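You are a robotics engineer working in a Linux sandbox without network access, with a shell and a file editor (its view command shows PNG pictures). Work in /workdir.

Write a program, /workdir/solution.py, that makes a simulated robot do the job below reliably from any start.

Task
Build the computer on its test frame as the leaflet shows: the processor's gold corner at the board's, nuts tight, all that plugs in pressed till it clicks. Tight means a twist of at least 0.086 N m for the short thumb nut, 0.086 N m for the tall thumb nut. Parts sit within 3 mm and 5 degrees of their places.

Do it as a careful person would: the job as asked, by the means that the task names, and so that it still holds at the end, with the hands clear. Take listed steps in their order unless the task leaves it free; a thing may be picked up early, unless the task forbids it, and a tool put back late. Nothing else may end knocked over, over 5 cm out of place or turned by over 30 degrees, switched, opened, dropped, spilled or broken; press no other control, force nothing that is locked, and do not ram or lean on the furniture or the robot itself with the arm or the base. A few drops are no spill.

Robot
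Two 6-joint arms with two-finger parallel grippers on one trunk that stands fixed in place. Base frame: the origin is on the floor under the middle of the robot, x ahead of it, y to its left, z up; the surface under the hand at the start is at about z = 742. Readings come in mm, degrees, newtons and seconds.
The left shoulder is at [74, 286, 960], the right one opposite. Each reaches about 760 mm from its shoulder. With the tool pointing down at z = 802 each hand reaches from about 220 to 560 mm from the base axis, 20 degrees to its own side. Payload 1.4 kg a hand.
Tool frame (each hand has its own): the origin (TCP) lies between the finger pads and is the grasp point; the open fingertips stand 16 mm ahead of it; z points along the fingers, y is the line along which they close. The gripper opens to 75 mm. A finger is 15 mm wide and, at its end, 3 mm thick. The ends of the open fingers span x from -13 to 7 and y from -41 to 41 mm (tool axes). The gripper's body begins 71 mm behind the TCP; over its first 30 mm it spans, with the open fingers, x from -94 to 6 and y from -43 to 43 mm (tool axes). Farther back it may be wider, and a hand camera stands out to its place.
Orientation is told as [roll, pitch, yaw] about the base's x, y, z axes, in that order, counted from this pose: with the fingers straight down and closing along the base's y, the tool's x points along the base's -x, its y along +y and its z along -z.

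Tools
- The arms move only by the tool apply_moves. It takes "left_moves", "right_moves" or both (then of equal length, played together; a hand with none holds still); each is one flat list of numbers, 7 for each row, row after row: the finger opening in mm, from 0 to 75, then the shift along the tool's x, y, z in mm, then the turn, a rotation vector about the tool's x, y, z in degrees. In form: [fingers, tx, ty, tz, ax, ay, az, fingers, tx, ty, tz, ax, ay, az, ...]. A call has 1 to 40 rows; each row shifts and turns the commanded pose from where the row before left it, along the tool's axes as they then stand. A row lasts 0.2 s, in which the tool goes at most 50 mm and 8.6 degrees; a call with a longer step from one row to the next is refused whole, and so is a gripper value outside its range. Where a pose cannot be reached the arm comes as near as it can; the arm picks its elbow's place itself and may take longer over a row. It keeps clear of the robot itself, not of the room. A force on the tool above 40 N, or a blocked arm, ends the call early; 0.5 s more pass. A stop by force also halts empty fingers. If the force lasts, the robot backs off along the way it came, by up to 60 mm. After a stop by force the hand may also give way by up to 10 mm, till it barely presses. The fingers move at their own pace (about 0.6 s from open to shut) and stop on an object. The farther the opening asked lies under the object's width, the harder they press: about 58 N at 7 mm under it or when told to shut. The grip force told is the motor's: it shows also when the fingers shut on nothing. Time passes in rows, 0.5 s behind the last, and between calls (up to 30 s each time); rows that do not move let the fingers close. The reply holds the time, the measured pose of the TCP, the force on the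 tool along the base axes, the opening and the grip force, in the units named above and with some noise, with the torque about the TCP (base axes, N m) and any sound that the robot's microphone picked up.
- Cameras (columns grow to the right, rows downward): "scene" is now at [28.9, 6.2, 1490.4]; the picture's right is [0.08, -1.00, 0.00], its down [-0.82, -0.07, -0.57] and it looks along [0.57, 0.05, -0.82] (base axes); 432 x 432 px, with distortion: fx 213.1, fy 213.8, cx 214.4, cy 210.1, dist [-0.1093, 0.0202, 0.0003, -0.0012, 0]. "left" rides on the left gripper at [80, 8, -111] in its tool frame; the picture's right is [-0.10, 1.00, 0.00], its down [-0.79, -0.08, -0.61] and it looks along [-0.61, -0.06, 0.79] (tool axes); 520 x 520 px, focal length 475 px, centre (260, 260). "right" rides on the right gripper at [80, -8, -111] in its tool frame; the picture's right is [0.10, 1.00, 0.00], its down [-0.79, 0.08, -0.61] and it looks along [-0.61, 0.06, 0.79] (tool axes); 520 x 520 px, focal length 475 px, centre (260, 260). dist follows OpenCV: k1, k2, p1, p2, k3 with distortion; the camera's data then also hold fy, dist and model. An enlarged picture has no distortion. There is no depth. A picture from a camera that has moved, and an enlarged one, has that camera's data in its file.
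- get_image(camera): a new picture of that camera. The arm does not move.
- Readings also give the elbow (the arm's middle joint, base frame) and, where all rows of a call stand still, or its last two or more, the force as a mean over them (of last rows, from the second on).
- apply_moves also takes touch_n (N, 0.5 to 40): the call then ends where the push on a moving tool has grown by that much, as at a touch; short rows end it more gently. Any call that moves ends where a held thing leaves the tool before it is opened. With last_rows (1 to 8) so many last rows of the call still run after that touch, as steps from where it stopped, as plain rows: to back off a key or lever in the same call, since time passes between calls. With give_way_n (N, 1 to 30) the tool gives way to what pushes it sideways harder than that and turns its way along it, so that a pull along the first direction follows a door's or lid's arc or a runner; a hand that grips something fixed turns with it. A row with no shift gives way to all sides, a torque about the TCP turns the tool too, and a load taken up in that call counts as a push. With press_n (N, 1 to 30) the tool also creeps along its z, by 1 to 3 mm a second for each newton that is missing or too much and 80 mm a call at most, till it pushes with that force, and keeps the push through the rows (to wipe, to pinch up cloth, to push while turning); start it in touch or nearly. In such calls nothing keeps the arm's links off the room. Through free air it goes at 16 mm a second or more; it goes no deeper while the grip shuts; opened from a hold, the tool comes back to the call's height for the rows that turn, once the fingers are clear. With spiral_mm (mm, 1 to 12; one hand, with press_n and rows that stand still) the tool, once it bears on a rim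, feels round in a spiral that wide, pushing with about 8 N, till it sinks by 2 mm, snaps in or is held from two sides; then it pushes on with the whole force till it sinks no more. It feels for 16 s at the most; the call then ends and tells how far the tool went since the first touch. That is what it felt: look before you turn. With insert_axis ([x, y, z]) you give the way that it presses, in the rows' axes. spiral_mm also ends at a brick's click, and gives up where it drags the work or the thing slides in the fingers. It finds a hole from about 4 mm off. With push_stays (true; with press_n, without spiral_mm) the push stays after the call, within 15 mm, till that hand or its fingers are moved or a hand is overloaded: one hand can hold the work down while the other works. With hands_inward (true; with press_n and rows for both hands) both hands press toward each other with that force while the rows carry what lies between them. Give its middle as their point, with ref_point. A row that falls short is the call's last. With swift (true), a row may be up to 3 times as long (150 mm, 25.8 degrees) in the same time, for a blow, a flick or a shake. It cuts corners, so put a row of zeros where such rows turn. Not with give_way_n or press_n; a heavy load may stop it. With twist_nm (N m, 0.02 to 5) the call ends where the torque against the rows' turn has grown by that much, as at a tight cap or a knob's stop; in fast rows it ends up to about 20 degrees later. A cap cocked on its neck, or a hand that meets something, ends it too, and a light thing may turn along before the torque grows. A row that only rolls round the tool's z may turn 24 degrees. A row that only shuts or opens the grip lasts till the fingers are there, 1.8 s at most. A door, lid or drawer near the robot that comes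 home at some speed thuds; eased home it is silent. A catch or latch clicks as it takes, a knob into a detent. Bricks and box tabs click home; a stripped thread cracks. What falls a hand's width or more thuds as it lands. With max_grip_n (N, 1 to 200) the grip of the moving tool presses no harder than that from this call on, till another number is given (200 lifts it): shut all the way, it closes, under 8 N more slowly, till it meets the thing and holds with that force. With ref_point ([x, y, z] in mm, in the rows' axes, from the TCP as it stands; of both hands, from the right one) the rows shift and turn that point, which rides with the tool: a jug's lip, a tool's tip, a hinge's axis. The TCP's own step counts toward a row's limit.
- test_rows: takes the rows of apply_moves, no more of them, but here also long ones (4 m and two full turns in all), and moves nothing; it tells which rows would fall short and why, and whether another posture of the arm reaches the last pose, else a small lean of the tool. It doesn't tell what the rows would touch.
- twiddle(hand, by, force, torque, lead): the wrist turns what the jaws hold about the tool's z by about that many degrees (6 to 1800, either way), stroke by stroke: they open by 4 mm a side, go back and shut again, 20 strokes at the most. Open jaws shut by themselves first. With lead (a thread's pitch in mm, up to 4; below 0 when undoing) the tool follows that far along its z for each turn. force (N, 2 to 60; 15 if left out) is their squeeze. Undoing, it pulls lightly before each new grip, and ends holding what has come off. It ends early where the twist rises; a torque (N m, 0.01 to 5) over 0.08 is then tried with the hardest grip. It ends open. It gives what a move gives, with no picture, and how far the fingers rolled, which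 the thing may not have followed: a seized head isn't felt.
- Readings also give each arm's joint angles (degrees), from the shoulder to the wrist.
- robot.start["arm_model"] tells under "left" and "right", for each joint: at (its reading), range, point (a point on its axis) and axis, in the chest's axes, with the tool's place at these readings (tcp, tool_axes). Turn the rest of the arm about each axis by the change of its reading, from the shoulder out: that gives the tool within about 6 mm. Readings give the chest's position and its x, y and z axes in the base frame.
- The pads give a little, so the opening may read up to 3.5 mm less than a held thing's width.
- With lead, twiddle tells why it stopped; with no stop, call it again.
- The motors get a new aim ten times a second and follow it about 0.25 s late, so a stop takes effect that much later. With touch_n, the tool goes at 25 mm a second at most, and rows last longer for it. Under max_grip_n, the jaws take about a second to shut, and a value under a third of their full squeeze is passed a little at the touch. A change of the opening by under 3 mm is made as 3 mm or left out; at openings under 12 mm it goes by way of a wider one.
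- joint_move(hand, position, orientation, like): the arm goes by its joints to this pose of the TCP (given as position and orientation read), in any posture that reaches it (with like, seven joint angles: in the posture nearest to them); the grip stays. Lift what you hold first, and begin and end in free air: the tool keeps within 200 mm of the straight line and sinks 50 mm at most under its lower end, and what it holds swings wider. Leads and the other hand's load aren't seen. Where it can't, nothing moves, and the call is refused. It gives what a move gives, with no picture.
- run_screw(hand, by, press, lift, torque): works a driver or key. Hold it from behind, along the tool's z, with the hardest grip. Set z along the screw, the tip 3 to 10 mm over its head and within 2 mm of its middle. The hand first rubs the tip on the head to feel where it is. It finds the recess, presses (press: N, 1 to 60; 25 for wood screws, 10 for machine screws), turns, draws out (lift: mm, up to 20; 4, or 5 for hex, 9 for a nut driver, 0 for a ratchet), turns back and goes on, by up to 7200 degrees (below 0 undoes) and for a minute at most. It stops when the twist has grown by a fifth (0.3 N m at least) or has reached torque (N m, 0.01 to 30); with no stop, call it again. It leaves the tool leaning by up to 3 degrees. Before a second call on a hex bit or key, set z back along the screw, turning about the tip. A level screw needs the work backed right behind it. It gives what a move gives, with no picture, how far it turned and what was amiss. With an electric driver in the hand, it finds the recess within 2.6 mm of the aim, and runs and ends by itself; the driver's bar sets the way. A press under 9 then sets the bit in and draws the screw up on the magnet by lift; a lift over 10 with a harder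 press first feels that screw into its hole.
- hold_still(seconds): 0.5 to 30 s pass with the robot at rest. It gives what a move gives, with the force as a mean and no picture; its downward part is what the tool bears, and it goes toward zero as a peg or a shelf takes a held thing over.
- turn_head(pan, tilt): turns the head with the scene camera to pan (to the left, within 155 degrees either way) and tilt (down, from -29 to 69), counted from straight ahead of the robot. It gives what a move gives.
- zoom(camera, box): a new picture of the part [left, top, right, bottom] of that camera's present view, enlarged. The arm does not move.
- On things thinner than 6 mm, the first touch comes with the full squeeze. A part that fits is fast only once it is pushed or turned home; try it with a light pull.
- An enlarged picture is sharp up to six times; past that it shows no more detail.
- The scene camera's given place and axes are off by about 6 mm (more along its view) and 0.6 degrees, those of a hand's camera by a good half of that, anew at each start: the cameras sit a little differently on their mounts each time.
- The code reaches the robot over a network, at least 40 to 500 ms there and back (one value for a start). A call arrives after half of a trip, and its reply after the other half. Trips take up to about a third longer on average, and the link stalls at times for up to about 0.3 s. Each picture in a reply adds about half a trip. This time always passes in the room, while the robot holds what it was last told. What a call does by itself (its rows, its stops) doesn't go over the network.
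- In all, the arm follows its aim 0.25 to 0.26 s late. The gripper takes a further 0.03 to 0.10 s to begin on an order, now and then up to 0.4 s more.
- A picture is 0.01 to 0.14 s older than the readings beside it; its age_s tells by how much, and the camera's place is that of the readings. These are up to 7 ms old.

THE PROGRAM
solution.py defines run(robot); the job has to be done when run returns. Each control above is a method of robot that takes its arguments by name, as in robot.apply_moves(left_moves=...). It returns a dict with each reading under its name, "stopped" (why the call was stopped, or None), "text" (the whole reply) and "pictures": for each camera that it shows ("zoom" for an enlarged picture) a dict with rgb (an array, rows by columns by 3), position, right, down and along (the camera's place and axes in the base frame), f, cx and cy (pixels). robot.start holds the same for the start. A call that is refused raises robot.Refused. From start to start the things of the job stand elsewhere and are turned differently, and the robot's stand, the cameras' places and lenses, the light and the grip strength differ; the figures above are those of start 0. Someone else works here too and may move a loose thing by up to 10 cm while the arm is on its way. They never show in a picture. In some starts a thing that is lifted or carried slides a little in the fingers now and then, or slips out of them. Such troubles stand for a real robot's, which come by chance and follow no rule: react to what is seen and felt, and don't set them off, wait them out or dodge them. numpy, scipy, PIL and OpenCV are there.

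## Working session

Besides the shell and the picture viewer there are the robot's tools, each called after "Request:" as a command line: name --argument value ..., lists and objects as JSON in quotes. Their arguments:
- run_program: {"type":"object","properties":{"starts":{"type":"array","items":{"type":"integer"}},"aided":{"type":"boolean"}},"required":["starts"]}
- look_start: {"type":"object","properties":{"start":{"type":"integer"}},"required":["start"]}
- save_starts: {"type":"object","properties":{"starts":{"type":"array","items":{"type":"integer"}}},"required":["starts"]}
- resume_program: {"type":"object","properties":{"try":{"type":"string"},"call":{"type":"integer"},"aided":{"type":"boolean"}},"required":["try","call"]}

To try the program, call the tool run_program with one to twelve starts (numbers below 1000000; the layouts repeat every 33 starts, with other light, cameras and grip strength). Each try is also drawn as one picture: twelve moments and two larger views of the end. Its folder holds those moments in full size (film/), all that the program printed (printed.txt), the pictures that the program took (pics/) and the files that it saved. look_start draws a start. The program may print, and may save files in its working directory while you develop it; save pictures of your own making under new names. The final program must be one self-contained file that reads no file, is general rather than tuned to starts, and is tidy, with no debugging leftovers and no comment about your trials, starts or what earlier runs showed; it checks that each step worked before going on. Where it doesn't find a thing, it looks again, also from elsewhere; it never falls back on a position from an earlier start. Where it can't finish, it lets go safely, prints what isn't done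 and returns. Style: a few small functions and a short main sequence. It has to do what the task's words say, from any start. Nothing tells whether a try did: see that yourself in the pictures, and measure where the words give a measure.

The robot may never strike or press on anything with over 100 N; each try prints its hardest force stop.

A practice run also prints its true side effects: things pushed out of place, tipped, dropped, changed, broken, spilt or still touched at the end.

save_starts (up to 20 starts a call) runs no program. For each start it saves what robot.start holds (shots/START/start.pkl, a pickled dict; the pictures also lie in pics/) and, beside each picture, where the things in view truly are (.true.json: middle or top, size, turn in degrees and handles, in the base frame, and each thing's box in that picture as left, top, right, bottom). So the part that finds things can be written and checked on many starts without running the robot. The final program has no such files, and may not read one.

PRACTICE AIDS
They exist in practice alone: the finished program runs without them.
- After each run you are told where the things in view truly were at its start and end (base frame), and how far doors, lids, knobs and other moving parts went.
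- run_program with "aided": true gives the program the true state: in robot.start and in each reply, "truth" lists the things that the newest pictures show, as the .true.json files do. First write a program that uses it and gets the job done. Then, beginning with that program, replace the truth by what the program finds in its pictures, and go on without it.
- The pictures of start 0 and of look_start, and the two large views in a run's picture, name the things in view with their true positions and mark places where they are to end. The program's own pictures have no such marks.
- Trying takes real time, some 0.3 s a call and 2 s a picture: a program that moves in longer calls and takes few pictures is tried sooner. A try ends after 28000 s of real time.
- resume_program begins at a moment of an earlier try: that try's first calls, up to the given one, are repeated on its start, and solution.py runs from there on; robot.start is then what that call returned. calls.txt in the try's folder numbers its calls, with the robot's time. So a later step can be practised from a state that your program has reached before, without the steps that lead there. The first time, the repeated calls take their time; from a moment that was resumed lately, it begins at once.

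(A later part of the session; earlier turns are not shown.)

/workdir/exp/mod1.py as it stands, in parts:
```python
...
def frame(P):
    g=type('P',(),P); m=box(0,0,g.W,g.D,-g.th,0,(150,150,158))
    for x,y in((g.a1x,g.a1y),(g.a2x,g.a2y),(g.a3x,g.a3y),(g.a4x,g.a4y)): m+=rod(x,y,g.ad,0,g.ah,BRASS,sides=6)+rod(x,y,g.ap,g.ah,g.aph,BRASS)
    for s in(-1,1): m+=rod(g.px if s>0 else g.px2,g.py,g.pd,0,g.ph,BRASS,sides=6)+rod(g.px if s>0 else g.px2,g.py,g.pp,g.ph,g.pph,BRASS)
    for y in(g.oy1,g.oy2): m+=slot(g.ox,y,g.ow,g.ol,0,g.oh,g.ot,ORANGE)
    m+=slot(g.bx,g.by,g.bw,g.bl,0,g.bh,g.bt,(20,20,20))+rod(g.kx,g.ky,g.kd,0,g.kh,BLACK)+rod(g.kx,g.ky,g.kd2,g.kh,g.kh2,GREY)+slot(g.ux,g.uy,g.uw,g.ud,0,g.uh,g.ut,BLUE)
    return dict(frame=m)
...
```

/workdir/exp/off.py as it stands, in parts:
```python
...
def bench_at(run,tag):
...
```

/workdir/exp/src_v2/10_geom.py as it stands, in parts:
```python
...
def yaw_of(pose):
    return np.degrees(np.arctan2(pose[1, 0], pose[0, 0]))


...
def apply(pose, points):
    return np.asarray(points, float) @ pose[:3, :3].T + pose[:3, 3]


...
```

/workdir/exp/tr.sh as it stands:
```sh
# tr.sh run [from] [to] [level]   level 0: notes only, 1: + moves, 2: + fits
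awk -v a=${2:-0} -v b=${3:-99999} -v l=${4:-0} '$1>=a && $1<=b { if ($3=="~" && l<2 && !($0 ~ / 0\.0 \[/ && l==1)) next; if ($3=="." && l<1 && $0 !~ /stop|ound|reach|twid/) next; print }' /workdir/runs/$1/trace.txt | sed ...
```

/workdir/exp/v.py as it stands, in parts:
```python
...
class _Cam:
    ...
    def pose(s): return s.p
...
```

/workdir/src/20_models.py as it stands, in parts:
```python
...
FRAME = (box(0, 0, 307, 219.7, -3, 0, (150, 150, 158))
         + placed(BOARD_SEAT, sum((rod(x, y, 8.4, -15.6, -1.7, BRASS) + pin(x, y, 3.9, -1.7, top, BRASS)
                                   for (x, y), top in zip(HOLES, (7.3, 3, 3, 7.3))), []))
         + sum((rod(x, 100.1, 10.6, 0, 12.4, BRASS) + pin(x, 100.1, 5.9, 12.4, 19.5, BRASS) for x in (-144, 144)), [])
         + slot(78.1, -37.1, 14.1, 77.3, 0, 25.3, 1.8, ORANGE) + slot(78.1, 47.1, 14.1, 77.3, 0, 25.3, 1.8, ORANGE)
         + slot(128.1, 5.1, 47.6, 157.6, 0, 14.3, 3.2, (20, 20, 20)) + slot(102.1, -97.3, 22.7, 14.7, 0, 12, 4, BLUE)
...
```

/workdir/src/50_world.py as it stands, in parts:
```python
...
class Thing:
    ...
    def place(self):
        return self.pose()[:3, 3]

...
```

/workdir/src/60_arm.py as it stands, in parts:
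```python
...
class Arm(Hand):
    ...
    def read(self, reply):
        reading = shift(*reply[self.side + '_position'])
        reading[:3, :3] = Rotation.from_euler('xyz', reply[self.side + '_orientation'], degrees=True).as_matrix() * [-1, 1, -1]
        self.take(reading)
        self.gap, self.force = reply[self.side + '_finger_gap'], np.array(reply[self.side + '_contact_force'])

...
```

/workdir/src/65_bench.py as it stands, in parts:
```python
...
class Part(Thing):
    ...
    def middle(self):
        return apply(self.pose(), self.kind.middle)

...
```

View /workdir/runs/024_start14/film.png

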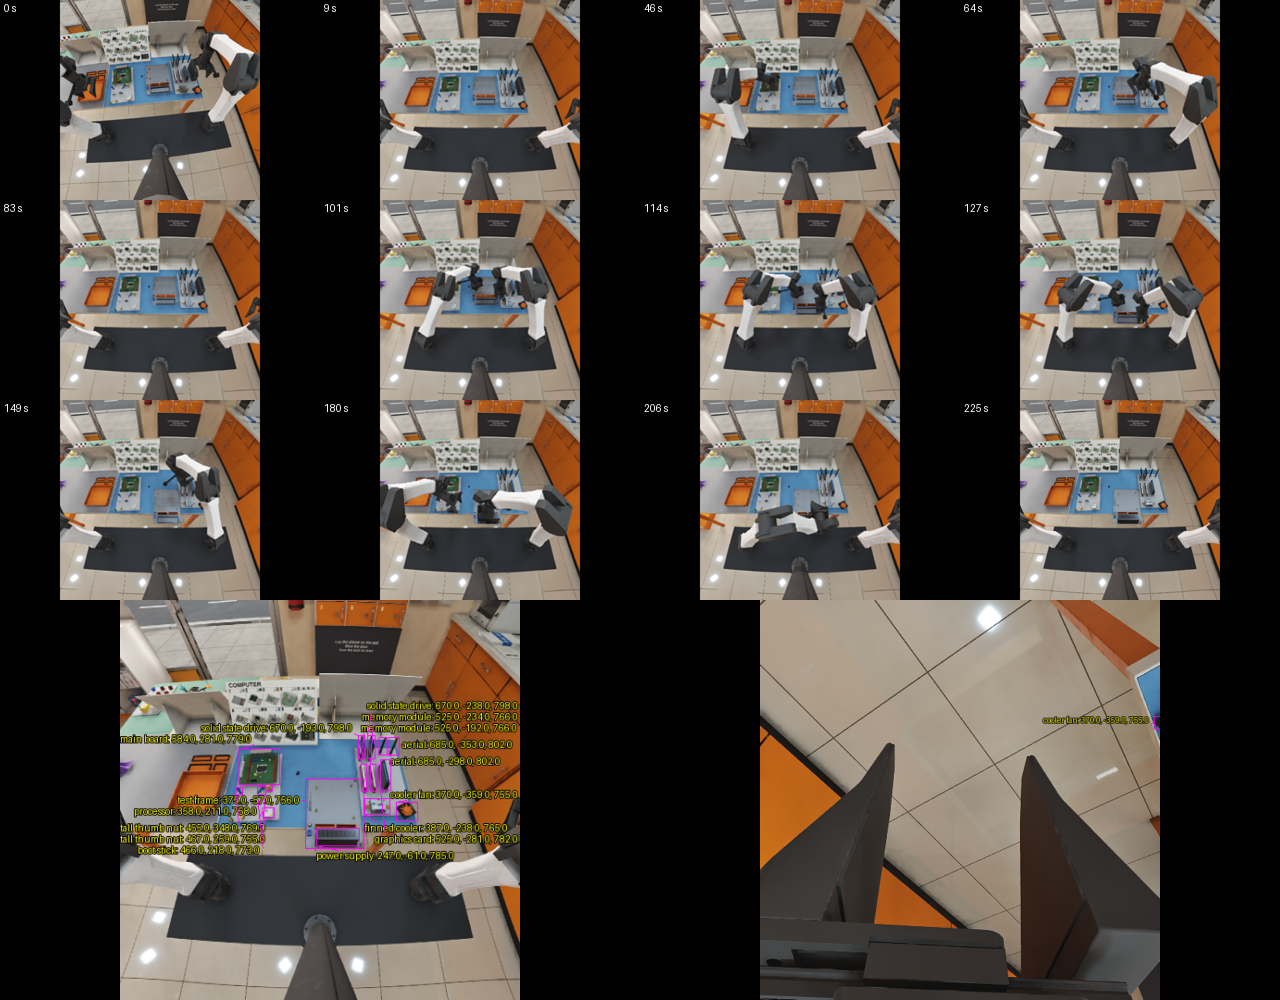

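```bash
cd /workdir; cat src/55_search.py; cat > /tmp/a.py <<'E'
exec(open('exp/off.py').read())
for s in range(12,20):
    for tag in ('s','c','0'):
        b=bench_at(f'024_start{s}',tag); print(s,tag,b.table.place(),b.trays[1].place().round(),b.frame.place().round(),round(yaw_of(b.frame.pose())),apply(b.frame.pose(),FRAME[0].points)[:,0].min().round(),end=' | ')
    print(); print('    ',[(p.name[:5],*p.middle().round().astype(int).tolist()) if p.solids else (p.name,None) for p in bench_at(f'024_start{s}','s').parts[12:]])
E
python /tmp/a.py
```

```text
# ---------------------------------------------------------------- searching for things whose place is not known

def mosaic(pictures, camera):
    """One view made of enlarged pictures of one camera."""
    views = [View(picture, camera) for picture in pictures]
    corners = np.concatenate([([(0, 0), view.size - 1] - view.centre) / view.f for view in views]) * views[0].f
    low, high = corners.min(0), corners.max(0)
    grid = np.stack(np.meshgrid(*map(np.arange, low, high)), -1) / views[0].f
    rgb = np.zeros((*grid.shape[:2], 3), np.uint8)
    for view, picture in zip(views, pictures):
        pixels = view.centre + view.f * grid
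        rgb[view.shows(pixels, 0)] = read_at(picture['rgb'], pixels)[view.shows(pixels, 0)]
    return View({**pictures[0], 'rgb': rgb, 'cx': -low[0] - PIXEL, 'cy': -low[1] - PIXEL}, camera)


def find_mat(view):
    """The pose of the mat's front left corner."""
    points = np.stack(np.meshgrid(np.arange(100, 800, 2.), np.arange(-800, 800, 2.), TABLE_TOP, indexing='ij'), -1)[:, :, 0]
    red, green, blue = np.moveaxis(read_at(view.rgb, view.project(points)[0]), 2, 0)
    mask = cv2.morphologyEx(np.uint8((blue > 1.35 * red + 5) & (green > 1.2 * red)), cv2.MORPH_OPEN, np.ones((2, 2)))
    front = np.flatnonzero(mask.sum(1) > 60)[0]
    filled = mask[front:front + MAT_DEPTH // 2].sum(0) > 12
    right = np.convolve(2. * filled - 1 + filled, np.ones(MAT_WIDTH // 2), 'valid').argmax()
    return shift(points[front, 0, 0], points[0, right, 1] + MAT_WIDTH, TABLE_TOP)


class Looks:
    """A shape as points on its surface, with their normals, weights and colours, and points on its edges."""

    def __init__(self, solids, folds=1):
        random, faces, seams = np.random.default_rng(0), [], []
        for solid in solids:
            hull = ConvexHull(solid.points)
            corners, ends = solid.points[hull.simplices], solid.points[solid.edges]
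            area = np.cumsum(norm(np.cross(corners[:, 1] - corners[:, 0], corners[:, 2] - corners[:, 0]), axis=1) / 2)
            count = int(area[-1] ** .5 * min(2.5, 8 / len(solids) + .3)) + 1
            face = np.searchsorted(area, (np.arange(count) + .5) / count * area[-1])
            points = (random.dirichlet(np.ones(3), count)[..., None] * corners[face]).sum(1)
            faces.append(np.c_[points, hull.equations[face, :3], np.tile([area[-1] / count, *solid.colour], (count, 1))])
            seams.append(np.c_[ends[:, 0], ends[:, 1] - ends[:, 0], solid.faces[:, 0], solid.faces[:, 1]])
        faces, seams = np.concatenate(faces), np.concatenate(seams)
        faces = random.permutation(faces[distance_to(solids, faces[:, :3] + .03 * faces[:, 3:6]) > 0])
        length = np.cumsum(norm(seams[:, 3:6], axis=1))
        seams = seams[np.searchsorted(length, np.linspace(0, length[-1], 400, endpoint=False))]
        seams[:, :3] += seams[:, 3:6] * (np.arange(400)[:, None] * .618 % 1)
        self.seams = np.float32(random.permutation(seams[distance_to(solids, seams[:, :3] + .05 * (seams[:, 6:9] + seams[:, 9:])) > 0])[:240])
        self.colours, self.which = np.unique(faces[:, 7:], axis=0, return_inverse=True)
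        weights = faces[:, 6] / np.bincount(self.which, faces[:, 6])[self.which] ** .6
        self.points, self.normals = np.float32(faces[:, :3]), np.float32(faces[:, 3:6] * weights[:, None])
        self.solids, self.folds, self.size = solids, folds, norm(np.ptp(self.points, axis=0))
        self.middle = np.r_[0, 0, self.points[:, 2].mean()] if folds > 1 else self.points.mean(0)


class Evidence:
    """Tells how much better than the known scene a shape in some pose explains the colours and the edges in a view."""

    def __init__(self, view, scene):
        self.view, self.scene, self.maps = view, scene, {}
        pixels = np.stack(np.meshgrid(*(np.arange(0., n, 2) for n in view.size)), -1)
        self.depth, owner, colour = (v.reshape(*pixels.shape[:2], *v.shape[1:]) for v in cast(view, scene, pixels.reshape(-1, 2)))
        seen, self.mm = view.rgb[::2, ::2], view.f / np.median(self.depth[owner >= 0]) / 2
        light = (colour.sum(2) > 300) & (colour[..., 2] > 150) & (seen.sum(2) > 0)
        self.seen = seen * np.clip(np.median(colour[light].sum(1) / seen[light].sum(1)), .7, 1.7) if light.sum() > 99 else seen
        points = view.pose[:3, 3] + view.rays(pixels) * self.depth[..., None]
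        shade = Heights([body for body in scene if body[0] not in (PALM, *FINGERS)]).at(points, 6) > points[..., 2] + 3
        match = np.maximum(colour_match(self.seen, colour), shade * colour_match(self.seen, colour * .35))
        self.explained = np.where(seen.sum(2) == 0, 1, np.where(owner < 0, .5, match))
        known = cv2.morphologyEx(np.float32(colour), cv2.MORPH_GRADIENT, np.ones((3, 3))).max(2) > 15
        self.edges = orientation_field(view, 1.)[::2, ::2] * np.float32(1 - .8 * known)[..., None]
        stripes = (norm(cv2.GaussianBlur(self.edges, (0, 0), max(2 * self.mm, 3)), axis=2) / .35) ** 4
        self.edges, self.explained = self.edges / (1 + stripes[..., None]), self.explained / (1 + stripes)
        self.seen += (cv2.GaussianBlur(self.seen, (0, 0), 1.2 * self.mm) - self.seen) * (stripes / (1 + stripes))[..., None]

    def colours(self, looks):
        """For each colour of a shape, how well it suits each pixel: in itself and against the known scene, taken together."""
        if looks not in self.maps:
            self.maps[looks] = np.float32([colour_match(self.seen, colour * .9) - .7 * self.explained for colour in looks.colours])
        return self.maps[looks]

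    def cells(self, local):
        """For points in the camera's axes, their cells in the maps and whether they are in sight."""
        u, v = ((self.view.centre[k] + self.view.f * local[k] / np.maximum(local[2], 1)) / 2 + .5 for k in (0, 1))
        inside = (u >= 0) & (v >= 0) & (u < self.depth.shape[1]) & (v < self.depth.shape[0])
        cells = np.int32(v * inside) * self.depth.shape[1] + np.int32(u * inside)
        return cells, inside & (local[2] < self.depth.ravel()[cells] + 4)

    def suggests(self, looks, points):
        """How much unexplained colour of the shape, and how many unexplained edges, there are round each point."""
        cells, seen = self.cells(apply(inv(self.view.pose), points + 8 * Z).T)
        odd = (self.colours(looks).max(0) - .3 * self.explained).clip(0) + norm(self.edges, axis=2)
        return seen * cv2.blur(odd, (int(looks.size / 3 * self.mm) + 1,) * 2).ravel()[cells]

    def score(self, looks, poses, blur, share=1.):
        """For each pose, sums for the colours and for the edges, blurred by so many mm, and their weights."""
        poses = np.float32(inv(self.view.pose) @ poses)
        turns, places = poses[:, :3, :3].transpose(1, 0, 2), poses[:, :3, 3].T[..., None]
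        eyes, count, seams = -(turns * places).sum(0), int(len(looks.points) * share), looks.seams[:int(len(looks.seams) * share)]

        def facing(points, normals):
            return eyes @ normals.T - (points * normals).sum(1)

        cells, seen = self.cells(turns @ looks.points[:count].T + places)
        weight = facing(looks.points[:count], looks.normals[:count]).clip(0) / norm(eyes, axis=1, keepdims=True)
        gain = self.colours(looks).reshape(len(looks.colours), -1)[looks.which[:count], cells]
        sums = [(gain * weight * seen).sum(1), (weight * (.4 + .6 * seen)).sum(1)]
        if blur not in self.maps:
            width = max(blur * self.mm, .5)
            self.maps[blur] = cv2.GaussianBlur(self.edges, (0, 0), width).reshape(-1, 2).T * np.float32(np.hypot(1, width))
        (x, y, z), (dx, dy, dz) = local, _ = turns @ seams[:, :3].T + places, turns @ seams[:, 3:6].T
        (cells, seen), a, b = self.cells(local), y * dz - z * dy, z * dx - x * dz
        first, second = facing(seams[:, :3], seams[:, 6:9]) > 0, facing(seams[:, :3], seams[:, 9:]) > 0
        weight = (first != second) + np.float32(.5) * (first & ((seams[:, 6:9] * seams[:, 9:]).sum(1) < .7) & second)
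        gain = ((self.maps[blur][0][cells] * (a * a - b * b) + self.maps[blur][1][cells] * 2 * a * b) / (a * a + b * b + 1e-3)).clip(-.3, .7)
        return np.array(sums + [(gain * weight * seen).sum(1), (weight * (.4 + .6 * seen)).sum(1)])


def rate(evidence, looks, poses, blur, share=1.):
    """For each pose, how well the colours and how well the edges speak for it in all the views."""
    sums = np.hstack([sum(e.score(looks, poses[k:k + 1000], blur, share) for e in evidence) for k in range(0, len(poses), 1000)])
    return sums[0] / (sums[1].mean() + 1e-6) + sums[2] / (sums[3] + 1e-6)


def jitter(random, poses, pivot, doubt):
    """The poses, each shifted and turned at random about a point of the shape."""
    steps, places = random.normal(size=(len(poses), 6)) * doubt, poses[:, :3, :3] @ pivot + poses[:, :3, 3]
    moved = poses.copy()
    moved[:, :3, :3] = Rotation.from_rotvec(steps[:, 3:], degrees=True).as_matrix() @ poses[:, :3, :3]
    moved[:, :3, 3] = places + steps[:, :3] - moved[:, :3, :3] @ pivot
    return moved


def distinct(poses, scores, looks, gap, count):
    """The best poses, no two of which are alike, and not all in one neighbourhood."""
    poses, scores, chosen = poses[np.argsort(-scores)[:3000]], -np.sort(-scores)[:3000], []
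    marks = poses[:, :3, :3] @ (looks.middle + looks.size / 4 * np.r_[[Z, -Z]]).T + poses[:, :3, 3:]
    while len(chosen) < count and scores.max() > -np.inf:
        k = scores.argmax()
        chosen.append(poses[k])
        spin = abs(np.angle((poses[:, :3, 0] @ poses[k, :3, :2] @ [1, 1j]) ** looks.folds)) / looks.folds
        away = norm(marks - marks[k], axis=1).max(1)
        scores = np.where(np.maximum(away, spin * looks.size / 3) > gap, scores - 2 / count * (away < 2 * looks.size), -np.inf)
    return np.array(chosen)


def seek(evidence, looks, poses, doubt, unlikely, known=(), tries=6):
    """Improves the best of many poses by trial, then fits them and the known ones to the edges. Gives the best merit and its pose.

    unlikely gives a penalty for each of some poses."""
    random, found = np.random.default_rng(0), []
    for level, (fine, count) in enumerate(((1, 150), (.6, 60), (.35, 25), (.2, tries))):
        scores = rate(evidence, looks, poses, fine * looks.size / 30, 1 if level else .35) - unlikely(poses)
        best = distinct(poses, scores, looks, looks.size / 12 + doubt[0] * (count == tries), count)
        poses = np.r_[best, jitter(random, np.repeat(best, 3000 // count, 0), looks.middle, fine * np.array(doubt))]
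    for pose in [*known, *best]:
        spread, supports, sums = np.diag(np.square(doubt)) / 4, [], 0
        for e in evidence:
            pivot = apply(pose, looks.middle)
            motion, information, support = locate(e.view, [(looks.solids, pose)], e.scene, pivot, spread)
            pose, spread = about(pivot, motion) @ pose, inv(information) + np.diag([2] * 3 + [.1] * 3)
            supports, sums = supports + list(support), sums + e.score(looks, pose[None], looks.size / 100)[:, 0]
        merit = (sums[::2] / np.maximum(sums[1::2], 1e-6)).sum() - unlikely(pose[None])[0]
        found.append((merit * sum(supports) / (len(supports) + 5), pose))
    return max(found, key=lambda f: f[0])


def favour(view, scene, solids, pose, other):
    """How much better the colours in a view suit a shape in the other pose, at each pixel where the two poses differ."""
    corners = view.project(apply(pose, np.concatenate([solid.box for solid in solids])))[0].clip(0, view.size - 1)
    pixels = np.stack(np.meshgrid(*np.linspace(corners.min(0), corners.max(0), 40).T), -1)
    (_, owner, first), (_, _, second) = (cast(view, [(solids, p), *scene], pixels.reshape(-1, 2)) for p in (pose, other))
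    seen, differ = read_at(view.rgb, pixels).reshape(-1, 3), (owner == 0) & (norm(first - second, axis=1) > 80)
    return list((colour_match(seen, second) - colour_match(seen, first))[differ])


def grid(x0, x1, y0, y1, step, z=0.):
    return np.stack(np.meshgrid(np.arange(x0, x1, step), np.arange(y0, y1, step), z), -1).reshape(-1, 3)
12 s [248. 367. 742.] [ 489. -230.  748.] [480.   3. 749.] 0 326.0 | 12 c [248. 367. 742.] [ 491. -228.  748.] [480.   5. 749.] 0 326.0 | 12 0 [248. 367. 742.] [ 492. -228.  748.] [415.  21. 749.] 0 261.0 | 
     [('power', 517, -379, 787), ('coole', 454, -157, 749), ('finne', 275, -234, 761), ('tall ', 418, 200, 751), ('tall ', 421, 349, 754), ('short', 282, 327, 748), ('short', 370, 367, 749), ('beepe', 313, 230, 756)]
13 s [202. 365. 742.] [ 422. -252.  748.] [427. -24. 749.] 2 270.0 | 13 c [202. 365. 742.] [ 420. -250.  748.] [425. -22. 749.] 2 268.0 | 13 0 [202. 365. 742.] [ 420. -249.  748.] [409.  12. 749.] 1 253.0 | 
     [('power', 437, -414, 788), ('coole', 443, -193, 750), ('finne', 266, -256, 764), ('tall ', 372, 259, 756), ('tall ', 371, 367, 750), ('short', 222, 344, 750), ('short', 232, 224, 747), ('beepe', 235, 54, 747)]
14 s [302. 419. 742.] [ 522. -199.  748.] [528. -49. 749.] 180 374.0 | 14 c [302. 419. 742.] [ 521. -198.  748.] [528. -49. 749.] 180 374.0 | 14 0 [302. 419. 742.] [ 522. -199.  748.] [373. -62. 749.] 179 218.0 | 
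     [('power', 538, -361, 787), ('coole', 367, -366, 753), ('finne', 384, -243, 763), ('tall ', 455, 342, 768), ('tall ', 463, 251, 760), ('short', 326, 356, 753), ('short', 336, 310, 755), ('beepe', 562, 96, 746)]
15 s [262. 437. 742.] [ 482. -182.  748.] [515.  67. 749.] -8 348.0 | 15 c [262. 437. 742.] [ 478. -184.  748.] [510.  64. 749.] -8 343.0 | 15 0 [262. 437. 742.] [ 478. -185.  748.] [441.  94. 749.] -9 273.0 | 
     [('power', 505, -351, 786), ('coole', 295, -86, 751), ('finne', 342, -222, 767), ('tall ', 461, 321, 754), ('tall ', 442, 395, 755), ('short', 385, 317, 757), ('short', 290, 342, 750), ('beepe', 309, 173, 749)]
16 s [160. 429. 742.] [ 427. -185.  748.] [441.  22. 749.] 160 259.0 | 16 c [160. 429. 742.] [ 429. -188.  748.] [443.  19. 749.] 159 261.0 | 16 0 [160. 429. 742.] [ 430. -189.  748.] [388.  -5. 749.] 157 204.0 | 
     [('power', 441, -347, 787), ('coole', 291, -339, 755), ('finne', 284, -248, 769), ('tall ', 382, 294, 757), ('tall ', 428, 430, 754), ('short', 239, 364, 750), ('short', 240, 318, 753), ('beepe', 496, 427, 747)]
17 s [306. 475. 742.] [ 527. -142.  748.] [574.  66. 749.] -92 460.0 | 17 c [306. 475. 742.] [ 525. -143.  748.] [573.  66. 749.] -92 458.0 | 17 0 [306. 475. 742.] [ 525. -143.  748.] [430.  90. 749.] -91 318.0 | 
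     [('power', 545, -306, 783), ('coole', 382, -23, 747), ('finne', 382, -299, 771), ('tall ', 499, 353, 755), ('tall ', 477, 459, 750), ('short', 338, 352, 749), ('short', 334, 468, 751), ('beepe', 434, 175, 746)]
18 s [190. 367. 742.] [ 372. -241.  748.] [420. -44. 749.] -90 309.0 | 18 c [190. 367. 742.] [ 370. -239.  748.] [419. -42. 749.] -90 308.0 | 18 0 [190. 367. 742.] [ 371. -239.  748.] [373. -35. 749.] -89 259.0 | 
     [('power', 389, -404, 785), ('coole', 214, -359, 753), ('finne', 216, -242, 765), ('tall ', 331, 270, 756), ('tall ', 341, 355, 753), ('short', 237, 362, 752), ('short thumb nut', None), ('beepe', 560, -74, 752)]
19 s [258. 317. 742.] [ 478. -300.  748.] [ 546. -104.  749.] 88 431.0 | 19 c [258. 317. 742.] [ 474. -298.  748.] [ 542. -101.  749.] 88 427.0 | 19 0 [258. 317. 742.] [ 473. -297.  748.] [379. -70. 749.] 86 259.0 | 
     [('power', 495, -463, 787), ('coole', 344, -456, 755), ('finne', 314, -296, 768), ('tall ', 454, 217, 769), ('tall ', 437, 306, 753), ('short', 340, 292, 753), ('short', 323, 53, 751), ('beepe', 352, -143, 752)]
```

```bash
cd /workdir; python exp/pk.py 023_start3 0 8 16 | cut -c1-900; python exp/pk.py 023_start11 15 18 | cut -c1-1400;  python exp/pk.py 023_start10 10 15 | cut -c1-900; python exp/pk.py 023_start2 10 15 17| cut -c1-900
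```

```text
0 main boa: 103(1.6,-6.9,24.7|2.5,-5.3,26.0) 106(-1.2,0.6,13.2|-1.7,3.2,15.0) * 110(-0.6,2.0,7.9|-0.6,4.1,10.0) * 113(-1.7,0.2,8.0|-1.8,2.2,9.0) * 116(-2.2,-0.5,7.8|-1.9,1.2,9.0) 119(-1.9,-1.1,8.3|-2.0,0.2,10.0) * 123(2.8,-0.9,8.0|4.1,0.6,10.0) * 126(1.5,-1.3,8.1|3.0,-0.3,10.0) * 129(1.6,-1.3,7.9|3.1,0.7,9.0) 139(-6.0,-2.4,23.2|-5.1,-0.5,24.0) 142(-2.6,0.1,12.7|-1.8,2.2,14.0) * 147(-1.1,-1.0,-0.1|0.1,1.0,1.0) S152(-0.5,-0.8,-0.9|0.1,1.0,0.0) 
8 memory m: 741(3.8,-1.7,25.1|2.8,-2.1,26.0) 744(0.3,-4.4,12.5|-0.2,-1.8,11.0) * 748(-1.4,1.4,4.5|-1.7,3.4,5.0) * 751(-0.4,1.7,4.8|-0.6,4.3,5.0) * 754(0.1,-3.0,0.4|-0.1,-0.8,1.0) 757(-0.2,1.9,8.5|-0.8,2.3,8.0) * 761(1.4,0.4,4.7|1.3,3.1,5.0) * 764(0.4,0.9,4.9|0.3,3.2,5.0) 773(0.3,3.7,2.0|0.3,3.2,3.0) * 776(0.2,-0.5,0.9|-0.1,-0.8,1.0) SNAP 780(1.5,-0.1,-3.0|-0.0,0.2,0.0) 
16 solid st: 1206(-3.7,0.0,45.6|-3.5,-0.3,48.1) 1209(1.3,-2.0,31.4|-0.6,-1.6,34.1) * 1213(-0.3,0.1,22.1|-0.5,-0.6,24.1) 1218(-2.6,14.4,4.1|-0.5,-0.6,3.1) * 1221(-2.2,2.3,24.4|-0.0,-5.7,26.1) * 1224(-0.8,-15.1,21.7|-0.4,-9.6,24.1) 1227(0.2,5.9,33.0|2.1,5.2,35.1) * 1231(2.9,2.7,24.7|2.9,3.1,27.1) * 1234(-0.2,1.8,24.2|-0.3,1.4,27.1) * 1237(-2.9,-0.1,21.7|-2.5,-0.4,25.1) 1247(-0.4,-4.2,42.3|-1.8,-3.5,45.1) 1250(-0.7,-1.0,29.0|-1.6,-1.5,33.1) * 1253(-0.3,-0.1,19.7|-1.4,0.5,23.1) SNAP 1256(1.1,-3.1,-3.0|-0.4,0.4,2.1)

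15 solid st: 1027(7.3,-0.2,47.5|8.1,-5.0,49.1) 1030(-0.0,2.2,32.9|2.0,-3.2,35.1) * 1034(-2.5,0.5,25.4|0.0,-4.3,27.1) * 1037(-1.1,1.9,19.8|1.0,-2.3,21.1) 1043(-3.0,1.8,1.7|1.0,-2.3,3.1) * 1046(-1.1,1.1,19.2|1.0,-3.3,21.1) 1052(-2.7,2.0,2.1|1.0,-2.3,3.1) 1055(-0.4,-0.2,29.2|2.0,-3.2,31.1) * 1059(0.3,-2.7,25.8|2.1,-6.2,28.1) * 1062(2.0,-1.7,25.3|4.0,-4.2,27.1) * 1065(2.8,-1.1,25.6|4.0,-3.2,27.1) 1074(-1.2,-2.0,43.4|1.0,-4.3,45.1) 1077(-0.1,-2.1,29.9|1.0,-3.3,31.1) * 1080(-0.4,-0.1,19.4|0.9,-1.3,21.1) SNAP 1081(-2.3,-2.6,-0.9|0.9,-1.3,2.1) 
18 aerial: 1195(-1.0,-9.9,25.2|1.3,-9.0,24.8) 1198(-9.3,-8.8,10.4|1.2,-5.0,9.8) * 1202(12.8,0.3,-11.0|16.9,2.6,-10.2) * 1205(6.2,0.5,1.1|9.9,2.3,1.8) * 1208(7.7,2.0,1.7|8.9,4.3,1.8) 1211(7.8,1.5,2.2|8.9,3.3,2.8) * 1217(8.3,1.7,1.9|7.9,4.3,1.8) * 1220(7.3,1.6,1.2|6.9,4.2,1.8) * 1223(2.5,5.4,-0.3|1.8,7.0,1.8) 1249(-6.3,-9.9,29.5|-5.7,-9.2,25.8) 1252(-2.8,1.1,8.6|-3.0,0.9,8.8) * 1256(2.7,0.3,2.3|2.0,0.0,2.8) * 1259(3.2,0.4,3.2|1.0,0.0,2.8) * 1262(2.5,0.5,2.5|1.0,0.0,2.8) 1265(1.8,0.2,9.4|0.0,-0.0,7.8) * 1269(-0.6,0.4,8.4|-1.0,-1.1,8.8) * 1272(-1.9,-1.0,9.1|-2.0,-1.1,8.8) * 1275(0.9,2.6,8.2|-0.1,2.0,8.8) 1305(-0.7,-8.1,14.6|1.3,-7.0,14.8) 1308(2.7,-1.8,10.6|4.0,-0.9,9.8) * 1312(1.1,-0.6,2.6|2.0,0.0,2.8) SNAP 1316(-1.5,-3.4,-4.2|2.0,0.0,1.8)

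10 tall thu: 615(-0.6,0.5,21.4|0.2,0.3,21.3) 618(3.5,-1.5,9.3|2.1,-1.8,12.3) * 622(-0.6,-1.2,5.7|-1.9,-1.6,8.3) * 625(0.1,0.1,5.9|-0.9,-0.7,7.3) * 628(0.7,2.7,7.0|-0.7,2.3,8.3) 631(1.3,2.1,14.6|0.2,2.3,15.3) * 636(-0.6,-3.2,6.9|-1.0,-3.7,8.3) * 639(-0.0,-2.5,7.0|-0.9,-2.7,8.3) * 642(-0.3,1.3,7.1|-0.8,1.3,8.3) 652(-0.4,-1.6,26.9|-0.9,-1.7,26.3) 655(-0.5,0.2,12.3|-0.8,0.3,12.3) * 660(0.3,-0.1,4.7|0.2,0.3,5.3) S665(0.5,0.1,3.8|0.2,0.3,5.3) 
15 solid st: 1031(-2.4,3.0,42.4|-3.1,2.7,44.1) 1034(-2.8,0.6,32.9|-2.2,-0.4,35.1) * 1040(-0.6,-0.2,24.7|-0.2,-0.4,25.1) 1044(-1.7,12.8,1.9|-0.2,-0.4,3.1) * 1047(-0.2,-6.1,22.9|0.7,-4.5,26.1) * 1050(2.0,3.1,24.9|1.9,2.5,27.1) 1053(1.6,6.9,25.6|1.9,1.5,27.1) * 1057(-2.4,1.4,25.9|-1.3,-4.4,27.1) * 1060(-3.2,-0.7,25.7|-2.4,-6.4,27.1) * 1063(-0.8,-1.4,25.8|0.6,-7.5,27.1) 1072(0.7,-7.6,44.5|1.6,-7.5,46.1) 1075(-2.1,-2.1,30.1|-1.2,-2.4,31.1) * 1079(-1.2,-0.7,16.6|-0.2,-0.4,18.1) SNAP 1080(-1.7,-2.4,-1.0|-0.1,0.6,2.1)

10 tall thu: 605(-1.3,2.3,24.3|-2.0,2.0,25.3) 608(1.7,0.6,10.7|0.2,1.3,11.3) * 611(1.5,-0.7,3.7|0.3,0.4,5.3) * 614(1.4,-0.4,3.8|-0.6,0.2,5.3) * 617(1.5,-0.7,3.8|-0.6,0.2,5.3) 620(-1.8,-0.2,13.9|-2.8,0.8,14.3) * 624(-1.7,-0.4,6.9|-3.8,0.6,8.3) * 627(-0.4,1.0,6.5|-2.0,2.0,8.3) * 630(1.2,1.2,6.7|-1.0,2.2,8.3) 639(0.2,1.7,26.9|-1.0,2.2,27.3) 642(1.5,-0.8,11.5|0.3,0.4,11.3) * 646(1.0,-0.7,4.6|0.3,0.4,5.3) * 649(0.8,-0.4,5.0|0.3,0.4,5.3) S654(0.3,-0.1,4.7|0.3,0.4,5.3) 
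15 solid st: 1046(4.3,-3.3,45.9|1.5,-4.3,49.1) 1049(1.5,-1.8,31.8|1.1,-2.3,34.1) * 1053(1.1,0.9,23.9|1.6,0.8,27.1) * 1056(-1.3,3.0,24.5|-1.7,2.2,27.1) * 1059(0.4,-2.0,25.3|1.1,-2.3,27.1) 1062(-2.3,-0.2,25.7|-1.2,-0.7,28.1) * 1066(0.7,-0.4,24.5|0.8,-0.4,27.1) 1074(-2.3,-0.1,21.9|-1.2,-0.7,25.1) * 1077(-2.3,0.1,17.4|-2.3,0.1,19.1) SNAP 1080(-1.4,-0.0,-2.7|-0.2,-0.5,2.1) 
17 boot sti: 1152(-2.8,3.8,27.3|) 1155(-0.3,-0.7,15.8|) * 1159(-1.0,-2.6,5.5|) * 1162(5.3,0.8,5.2|) * 1165(-1.0,-0.2,5.5|) 1173(-0.8,-0.2,5.2|) 1176(0.1,-0.2,9.8|) * 1181(-0.9,1.9,5.8|) 1190(-1.5,2.0,7.8|) * 1193(-3.3,2.2,6.8|) * 1196(1.5,0.0,3.3|) SNAP 1199(2.8,1.8,-5.8|)
```

```bash
cd /workdir; cat src/50_world.py
```

```text
# ---------------------------------------------------------------- what is where: one Kalman filter over things, hands and cameras

def lever(point, pivot):
    """Restates a small motion about a point as one about the pivot."""
    matrix = np.eye(6)
    matrix[:3, 3:] = np.radians(np.cross(np.eye(3), pivot - point)).T
    return matrix


def both(pose):
    return np.kron(np.eye(2), pose[:3, :3])


class Thing:
    """A shape whose pose is known, within some doubt, in the axes of the thing that carries it."""

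    def __init__(self, world, name, solids, parent=None, local=None, doubt=(0,) * 6):
        self.world, self.name, self.solids = world, name, solids
        self.parent, self.local = parent, np.eye(4) if local is None else local
        self.states = world.admit(self, doubt)

    def base(self):
        return self.parent.pose() if self.parent else np.eye(4)

    def pose(self):
        return self.base() @ self.local

    def place(self):
        return self.pose()[:3, 3]

    def levers(self, pivot):
        """How the thing moves about the pivot with each of the filter's states."""
        matrix = self.parent.levers(pivot) if self.parent else np.zeros((6, len(self.world.doubt)))
        matrix[:, self.states] += lever(self.place(), pivot) @ both(self.base())
        return matrix

    def correct(self, change):
        self.local = about(self.local[:3, 3], change[self.states]) @ self.local

    def loosen(self, doubt, axes=None, pivot=None):
        """Adds doubt: mm and degrees along the axes of a pose (the base's if none), about a pivot (the thing's origin)."""
        spread = both(self.base()).T @ (np.eye(6) if pivot is None else lever(pivot, self.place()))
        spread = spread @ both(np.eye(4) if axes is None else axes) * doubt
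        self.world.doubt[self.states, self.states] += spread @ spread.T

    def unsettle(self):
        """Allows for a push or a slip that has moved the thing."""
        if isinstance(self.parent, Hand):
            self.loosen((3, .3, 3, 1, 12, 1), self.base(), self.parent.place())
        elif self.parent:
            self.parent.unsettle()
        else:
            self.loosen((5, 5, .2, .05, .05, 2))

    def settle(self, parent, local, doubt):
        """Forgets where the thing was and takes it to be at this pose on the parent."""
        self.parent, self.local = parent, local
        self.world.doubt[self.states] = self.world.doubt[:, self.states] = 0
        self.loosen(doubt, self.pose())

    def hand_to(self, parent):
        """From now on the thing, where it is, moves with this parent (None: it stands on the table)."""
        pose, change = self.pose(), np.eye(len(self.world.doubt))
        relative = self.levers(pose[:3, 3]) - (parent.levers(pose[:3, 3]) if parent else 0)
        self.parent = parent
        self.local = inv(self.base()) @ pose
        change[self.states] = both(self.base()).T @ relative
        self.world.doubt = change @ self.world.doubt @ change.T

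    def bodies(self):
        return [(self.solids, self.pose())] if self.solids else []

    def rides_on(self, other):
        return self is other or bool(self.parent) and self.parent.rides_on(other)


class Hand(Thing):
    """A gripper. Its pose is the reading, corrected for errors of the tool, the joints, the stand and for passing play."""

    PLAY = np.array([1.4, 1.4, 1.4, .25, .25, .25])
    DOUBT = np.r_[[2] * 3, [1.5] * 3, [.6, 1, 1, 2.5, 1.5, 2], [4] * 3, [.4] * 3, PLAY]

    def __init__(self, world, side):
        super().__init__(world, side, None, doubt=self.DOUBT)
        self.side, self.shoulder = side, np.array([60, 300 * SIDE[side], 960.])
        self.errors, self.gap, self.joints = np.zeros((4, 6)), 75., None
        self.camera = Thing(world, side, None, self, MOUNT[side], (3, 1.7, 3.7, .3, .3, .3))

    def take(self, reading):
        """Takes in a new reading; the farther the arm has gone, the less of its play is as it was."""
        if self.joints is not None:
            keep = np.exp(-norm(step_to(chain(self.side, self.joints)[0], reading) * [1, 1, 1, 3, 3, 3]) / 250)
            doubt, play = self.world.doubt, slice(self.states.stop - 6, self.states.stop)
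            self.errors[3] *= keep
            doubt[play] *= keep
            doubt[:, play] *= keep
            doubt[play, play] += np.diag(self.PLAY ** 2 * (1 - keep ** 2))
        self.joints = joints_for(self.side, reading)
        self.local = self.pose_at(self.joints)

    def pose_at(self, joints):
        tool, offsets, stand, play = self.errors
        pose = about(self.shoulder, stand) @ chain(self.side, joints + offsets)[0] @ about(0 * Z, tool)
        return about(pose[:3, 3], play) @ pose

    def joints_at(self, poses):
        """What the joints will read when the tool truly is at a pose, or at each of many."""
        tool, offsets, stand, play = self.errors
        plain = inv(about(0 * Z, play)) @ poses
        plain[..., :3, 3] = poses[..., :3, 3] - play[:3]
        return joints_for(self.side, inv(about(self.shoulder, stand)) @ plain @ inv(about(0 * Z, tool))) - offsets

    def levers(self, pivot):
        matrix = np.zeros((6, len(self.world.doubt)))
        matrix[:, self.states] = lever(self.place(), pivot) @ np.hstack(
            [both(self.local), jacobian(self.side, self.joints), lever(self.shoulder, self.place()), np.eye(6)])
        return matrix

    def unsettle(self):
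        play = slice(self.states.stop - 6, self.states.stop)
        self.world.doubt[play, play] += np.diag(self.PLAY * 2) ** 2

    def forget(self):
        """Forgets what has been learnt of the errors."""
        self.world.doubt[self.states] = self.world.doubt[:, self.states] = self.errors[:] = 0
        self.world.doubt[self.states, self.states] = np.diag(self.DOUBT ** 2)
        self.local = self.pose_at(self.joints)

    def correct(self, change):
        self.errors += change[self.states].reshape(4, 6)
        self.local = self.pose_at(self.joints)

    def bodies(self):
        return gripper(self.local, self.gap)


class World:
    FLOOR = np.diag([.15, .15, .15, .05, .05, .05]) ** 2

    def __init__(self):
        self.things, self.doubt = [], np.zeros((0, 0))

    def admit(self, thing, doubt):
        known = len(self.doubt)
        self.doubt = np.pad(self.doubt, (0, len(doubt)))
        self.doubt[known:, known:] = np.diag(np.square(doubt))
        self.things.append(thing)
        return slice(known, len(self.doubt))

    def bodies(self, without=()):
        return [body for thing in self.things if thing not in without for body in thing.bodies()]

    def spread(self, thing, other, pivot):
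        """The levers and the covariance of one thing's motion against another's."""
        levers = thing.levers(pivot) - other.levers(pivot)
        return levers, levers @ self.doubt @ levers.T + self.FLOOR

    def learn(self, levers, spread, motion, information):
        gain = self.doubt @ levers.T @ inv(spread)
        self.doubt = self.doubt - gain @ (spread - inv(information)) @ gain.T
        self.doubt = (self.doubt + self.doubt.T) / 2
        for thing in self.things:
            thing.correct(gain @ motion)

    def impose(self, thing, other, pose, doubt, axes):
        """Learns that a thing is at a pose, as seen from another, within a doubt along and about the axes of a third pose."""
        pivot, step = axes[:3, 3], pose @ inv(thing.pose())
        levers, spread = self.spread(thing, other, pivot)
        weight = both(axes) / np.square(doubt) @ both(axes).T
        information = weight + inv(spread)
        self.learn(levers, spread, np.linalg.solve(information, weight @ np.r_[apply(step, pivot) - pivot, turn_of(step)]), information)

    def observe(self, view, thing, whole=None, bodies=None):
        """Fits a thing, with all that rides on it or on the whole, to the view and learns from it if the edges are there.

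        If they are few, it tries again with more doubt. Gives their support: 0 if it is too poor, None if too little is in sight."""
        camera, group = view.camera, [other for other in self.things if other.rides_on(whole or thing)]
        bodies = bodies or [body for other in group for body in other.bodies()]
        view.pose, best = camera.pose(), (0, self.doubt.copy(), None)
        for least, handicap in ((.24, 1), (.42, .73)):
            levers, spread = self.spread(thing, camera, thing.place())
            motion, information, support = locate(view, bodies, self.bodies(group), thing.place(), spread)
            merit = support.mean() if len(support) >= 12 else None
            if merit and merit > max(least, best[0] / handicap):
                best = merit, self.doubt.copy(), (levers, spread, motion, information)
            if merit is None or merit > .42:
                break
            thing.unsettle()
            if camera.parent:
                camera.parent.unsettle()
        _, self.doubt, found = best
        if not found:
            return merit and 0.
        self.learn(*found)
        view.pose = camera.pose()
        return best[0]
```

```bash
cd /workdir; W=150 bash exp/tr.sh 023_start3 1206 1222 2 | grep -v "~ [0-9]* \(left\|right\|frame\|main\)"; echo; W=150 bash exp/tr.sh 023_start11 1034 1053 1 | grep -v "~ [0-9]* \(left\|right\|frame\|main\)" | sed 's/stops so far.*//'; echo;  W=150 bash exp/tr.sh 023_start10 1035 1046 1
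```

```text
1206 t2069 ~ 1206 solid state drive 0.46 [0.1 0.2 0 0.1 0.1 -0] 0.0s
1206 t2069 off [-3.7 0 45.6 -0.1 0.5 -0]
1207 t2073  r n2 p[352.5 -146.4 877.9] F[-0.4 1.2 0.8] g6.1
1208 t2073 ~ 1208 solid state drive 0.41 [-0.9 -0.1 -0.2 0 0 0] 0.2s
1209 t2073 ~ 1209 solid state drive 0.45 [0.1 0 0 0 0 -0] 0.0s
1209 t2073 off [1.3 -2 31.4 -0.3 -0.2 0]
1210 t2075  r n1 p[354 -145.2 875.4] F[-5.6 -2 0.1] g6.1
1211 t2077  r n6 p[352.1 -144.9 867.7] F[0.1 -1.1 1.4] g6.1
1211 t2077 pecked [0.3 -2.2 21.3 -0.3 -0.1 0] [0 0]
1212 t2077 ~ 1212 solid state drive 0.42 [1.4 -0.5 -0.1 0.1 -0.4 0] 0.1s
1213 t2077 ~ 1213 solid state drive 0.42 [0 0.2 0 0.1 0 -0.1] 0.0s
1213 t2077 off [-0.3 0.1 22.1 -0.1 -0.1 0.1]
1214 t2079  r n4 p[351.6 -145.2 847.1] F[1 0.7 6.1] g6.1
1214 t2079 pressed 6 [-3 -1.4 -21.5] [1 0.7 6.1]
1215 t2081  r n4 p[350.8 -145.4 846.3] F[-0.7 -0.4 9.7] g6.1
1215 t2081 pressed 11 [-4 -1.4 -22.3] [-0.7 -0.4 9.7]
1216 t2082  r n4 p[351.5 -144.7 848.1] F[1.6 -0.8 -3.4] g6.1
1217 t2082 ~ 1217 solid state drive 0.47 [3.2 1.3 -0.5 1.1 -2.1 1] 0.2s
1218 t2082 ~ 1218 solid state drive 0.52 [12.8 2.2 3.1 0.7 -5.3 -0.9] 0.1s
1218 t2082 off [-2.6 14.4 4.1 7.1 0.7 0.6]
1219 t2086  r n7 p[349.6 -145.7 870.5] F[-0.9 -0.8 2.8] g6.1
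1219 t2086 pecked [-0.7 0.2 24.8 0.1 0.4 0.3] [0.5 -0.1]
1220 t2086 ~ 1220 solid state drive 0.44 [-7.6 -0.7 -0.9 0.3 1.9 0.5] 0.1s
1221 t2086 ~ 1221 solid state drive 0.53 [9.3 1.4 0.3 0.7 -5.4 0.1] 0.1s
1221 t2086 off [-2.2 2.3 24.4 3.7 0.9 1]
1222 t2089  r n6 p[346.5 -146.5 868.6] F[0.9 0.4 0.8] g6.1
1222 t2089 pecked [-0.5 -4.4 22.2 -0.7 0.5 0.2] [1.5 -1.2]

1034 t1996 off [-2.5 0.5 25.4 0.2 0.5 0.3]
1035 t2000  r n6 p[467.4 -82.2 862.4] F[-2 -1.3 0.6] g6.1 
1035 t2000 pecked [0.4 2.3 19.2 0.2 0.3 -0.2] [1.8 -0.3]
1037 t2000 off [-1.1 1.9 19.8 0.4 0.4 0]
1038 t2003  r n4 p[466.3 -81.1 842.6] F[1.7 1.7 6.9] g6.1 
1038 t2003 pressed 6 [-2 0.6 -20.3] [1.7 1.7 6.9]
1039 t2004  r n4 p[465 -80.5 841.1] F[-2.5 -2.2 9.8] g6.1 
1039 t2004 pressed 11 [-3.7 1.3 -21.9] [-2.5 -2.2 9.8]
1040 t2006  r n4 p[463.2 -79.4 839.2] F[-0.8 -0.1 15.6] g6.1 
1040 t2006 pressed 16 [-6.2 2.5 -23.7] [-0.8 -0.1 15.6]
1041 t2007  r n4 p[466.4 -79.6 844.4] F[2.9 1.8 2] g6.1 
1043 t2007 off [-3 1.8 1.7 0.9 0.8 0.4]
1044 t2011  r n7 p[466.5 -82.5 862.6] F[-2.6 -1 0] g6.1 
1044 t2011 pecked [0.3 -0.1 19.7 0.2 0.5 0] [2.1 -1.2]
1046 t2011 off [-1.1 1.1 19.2 1.1 0.6 0.2]
1047 t2014  r n4 p[466.4 -80.7 842.4] F[2.6 2.8 7.2] g6.1 
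1047 t2014 pressed 6 [-0.5 0.7 -19.7] [2.6 2.8 7.2]
1048 t2016  r n4 p[465.4 -80.6 840.9] F[-2.8 -1.3 9.9] g6.1 
1048 t2016 pressed 11 [-2.1 1.2 -21.3] [-2.8 -1.3 9.9]
1049 t2018  r n4 p[462.8 -79.8 839.1] F[-2.9 -1.2 15.9] g6.1 
1049 t2018 pressed 16 [-5.2 2.4 -23.1] [-2.9 -1.2 15.9]
1050 t2019  r n4 p[466.6 -80 844.2] F[2.7 2.3 3.6] g6.1 
1052 t2019 off [-2.7 2 2.1 0.8 1 0.4]
1053 t2022  r n2 p[466.5 -82.1 873.3] F[0.2 0.6 -3] g6.1 

1035 t2269  r n1 p[472.7 86.9 873.2] F[-0.3 0.4 2.9] g6.2
1036 t2270  r n1 p[471.6 87.3 873] F[-2.5 -3.6 -0.2] g6.2
1037 t2271  r n1 p[471.5 87.3 872.2] F[2.9 3.3 0.5] g6.2
1038 t2273  r n6 p[471.2 86.5 863.9] F[3 3.8 1.9] g6.2
1038 t2273 pecked [-0.4 -1.8 21.5 -0.5 -0.1 0.2] [0 0]
1039 t2273 ~ 1039 frame 0.0 [0 0 0 0 0 -0] 0.5s
1040 t2273 off [-0.6 -0.2 24.7 -0.8 -0.3 -0.5]
1041 t2277  r n4 p[470.1 85.9 842.8] F[-1 0.8 7.9] g6.2
1041 t2277 pressed 6 [-3.9 -1.1 -24.3] [-1 0.8 7.9]
1042 t2278  r n4 p[471.8 84.9 845.9] F[4.6 8.8 0.4] g6.2
1044 t2278 off [-1.7 12.8 1.9 7 0 0.1]
1045 t2283  r n7 p[469.7 84.7 867.7] F[5.7 6.5 2.8] g6.2
1045 t2283 pecked [-1.2 -2.3 22.8 -0.3 0.3 0.4] [0.7 0.1]
```

```bash
cd /workdir; cat src/40_kin.py; grep -h "pressed" runs/023_start*/trace.txt | wc -l; for s in 3 11 2 10; do awk '$3=="STEP"{st=$4" "$5} $3=="pressed"{f=$4} /snap/{ if (prev ~ /pressed/ || 1) printf "%s:%s ", st, (lastp==NR-1? f+5 : "peck/6") } $3=="pressed"{lastp=NR}' runs/023_start$s/trace.txt; echo; done
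```

```text
# ---------------------------------------------------------------- the arms' geometry

SIDE = {'left': 1, 'right': -1}
RANGES = np.array([[-148, 173], [-88, 118], [25, 172], [-88, 88], [2, 178], [-118, 118]])
STIFFNESS = np.array([80, 80, 80, 12, 10, 10])  # N m per radian
DRAG = np.array([.13, .38, .14, .08, .27, .15])  # degrees by which friction holds each joint back


def joints_for(side, poses):
    """The six joint angles that put the tool at a pose (or at each of many); the arm is stretched out where it is too far."""
    s, x, y, z = SIDE[side], poses[..., :3, 0], poses[..., :3, 1], poses[..., :3, 2]
    wrist = poses[..., :3, 3] - 166.4 * z - 44 * x - [60, 300 * s, 960]
    heading = np.arctan2(wrist[..., 1], wrist[..., 0])
    ahead = unit(wrist * [1, 1, 0])
    pitch = np.arctan2((z * ahead).sum(-1), z[..., 2]) % (2 * np.pi)
    r, h = (wrist * ahead).sum(-1) - 20 - 73.8 * np.sin(pitch), wrist[..., 2] - 73.8 * np.cos(pitch)
    bend = np.arccos(np.clip((r * r + h * h - 264 ** 2 - 252.2 ** 2) / (2 * 264 * 252.2), -1, np.cos(np.radians(12))))
    shoulder = np.arctan2(r, h) - np.arctan2(252.2 * np.sin(bend), 264 + 252.2 * np.cos(bend))
    elbow = bend + np.radians(13.76)
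    k = np.cos(pitch)[..., None] * ahead - np.sin(pitch)[..., None] * Z
    sway = np.arcsin(np.clip(np.cross(ahead, z)[..., 2], -1, 1))
    return np.degrees(np.stack([-s * heading, shoulder, elbow, pitch - shoulder - elbow, np.pi / 2 + s * sway,
                                s * np.arctan2((k * y).sum(-1), (k * x).sum(-1))], -1))


def strain(joints):
    """A cost that grows as the joints near the ends of their ranges; infinite where they leave no room for corrections."""
    room = np.minimum(joints - RANGES[:, 0], RANGES[:, 1] - joints)
    return np.where(room.min(-1) < 4, np.inf, (6 / np.maximum(room, 4) ** 2 * [4, 4, 30, 4, 4, 4]).sum(-1))


def chain(side, joints):
    """The tool's pose at these joint angles (or at each set of many), and each joint's place and axis."""
    s, angles = SIDE[side], np.moveaxis(np.radians(joints - np.array([0, 0, 0, 0, 90, 0])), -1, 0)[..., None, None]
    pose, places, axes = shift(60, 300 * s, 960) + 0 * angles[0], [], []
    for offset, axis, angle in zip((0 * X, 20 * X, 264 * Z, 245 * Z - 60 * X, 73.8 * Z, 0 * X), (-s * Z, Y, Y, Y, -s * X, -s * Z), angles):
        (x, y, z), pose = axis, pose @ shift(*offset)
        places.append(pose[..., :3, 3])
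        axes.append(pose[..., :3, :3] @ axis)
        skew = np.array([[0, -z, y, 0], [z, 0, -x, 0], [-y, x, 0, 0], [0, 0, 0, 0]])
        pose = pose @ (np.eye(4) + np.sin(angle) * skew + (1 - np.cos(angle)) * (skew @ skew))
    return pose @ shift(44, 0, 166.4), np.stack(places, -2), np.stack(axes, -2)


def jacobian(side, joints):
    """Shift (mm) and turn (degrees) of the tool per degree of each joint."""
    pose, places, axes = chain(side, joints)
    return np.c_[np.radians(np.cross(axes, pose[:3, 3] - places)), axes].T


def lead(side, joints, force, point):
    """By how many degrees the commanded joints have to lead the joints for the hand to push with a force at a point."""
    _, places, axes = chain(side, joints)
    return np.degrees(np.cross(axes, point - places) @ force / 1000 / STIFFNESS)
188
4 beeper:11 5 wireless:11 6 coin:11 7 memory:16 8 memory:21 12 cooler:21 13 graphics:21 15 solid:peck/6 16 solid:16 17 boot:16 18 aerial:11 19 aerial:16 
4 beeper:peck/6 5 wireless:11 6 coin:16 7 memory:21 8 memory:21 12 cooler:16 13 graphics:21 15 solid:peck/6 16 solid:peck/6 17 boot:21 18 aerial:21 19 aerial:16 
4 beeper:11 5 wireless:16 6 coin:16 7 memory:16 8 memory:21 12 cooler:16 15 solid:16 16 solid:peck/6 17 boot:16 18 aerial:11 19 aerial:16 
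4 beeper:16 4 beeper:peck/6 5 wireless:16 6 coin:16 7 memory:26 8 memory:21 12 cooler:21 13 graphics:21 15 solid:peck/6 16 solid:peck/6 17 boot:21 18 aerial:16 19 aerial:16 
```

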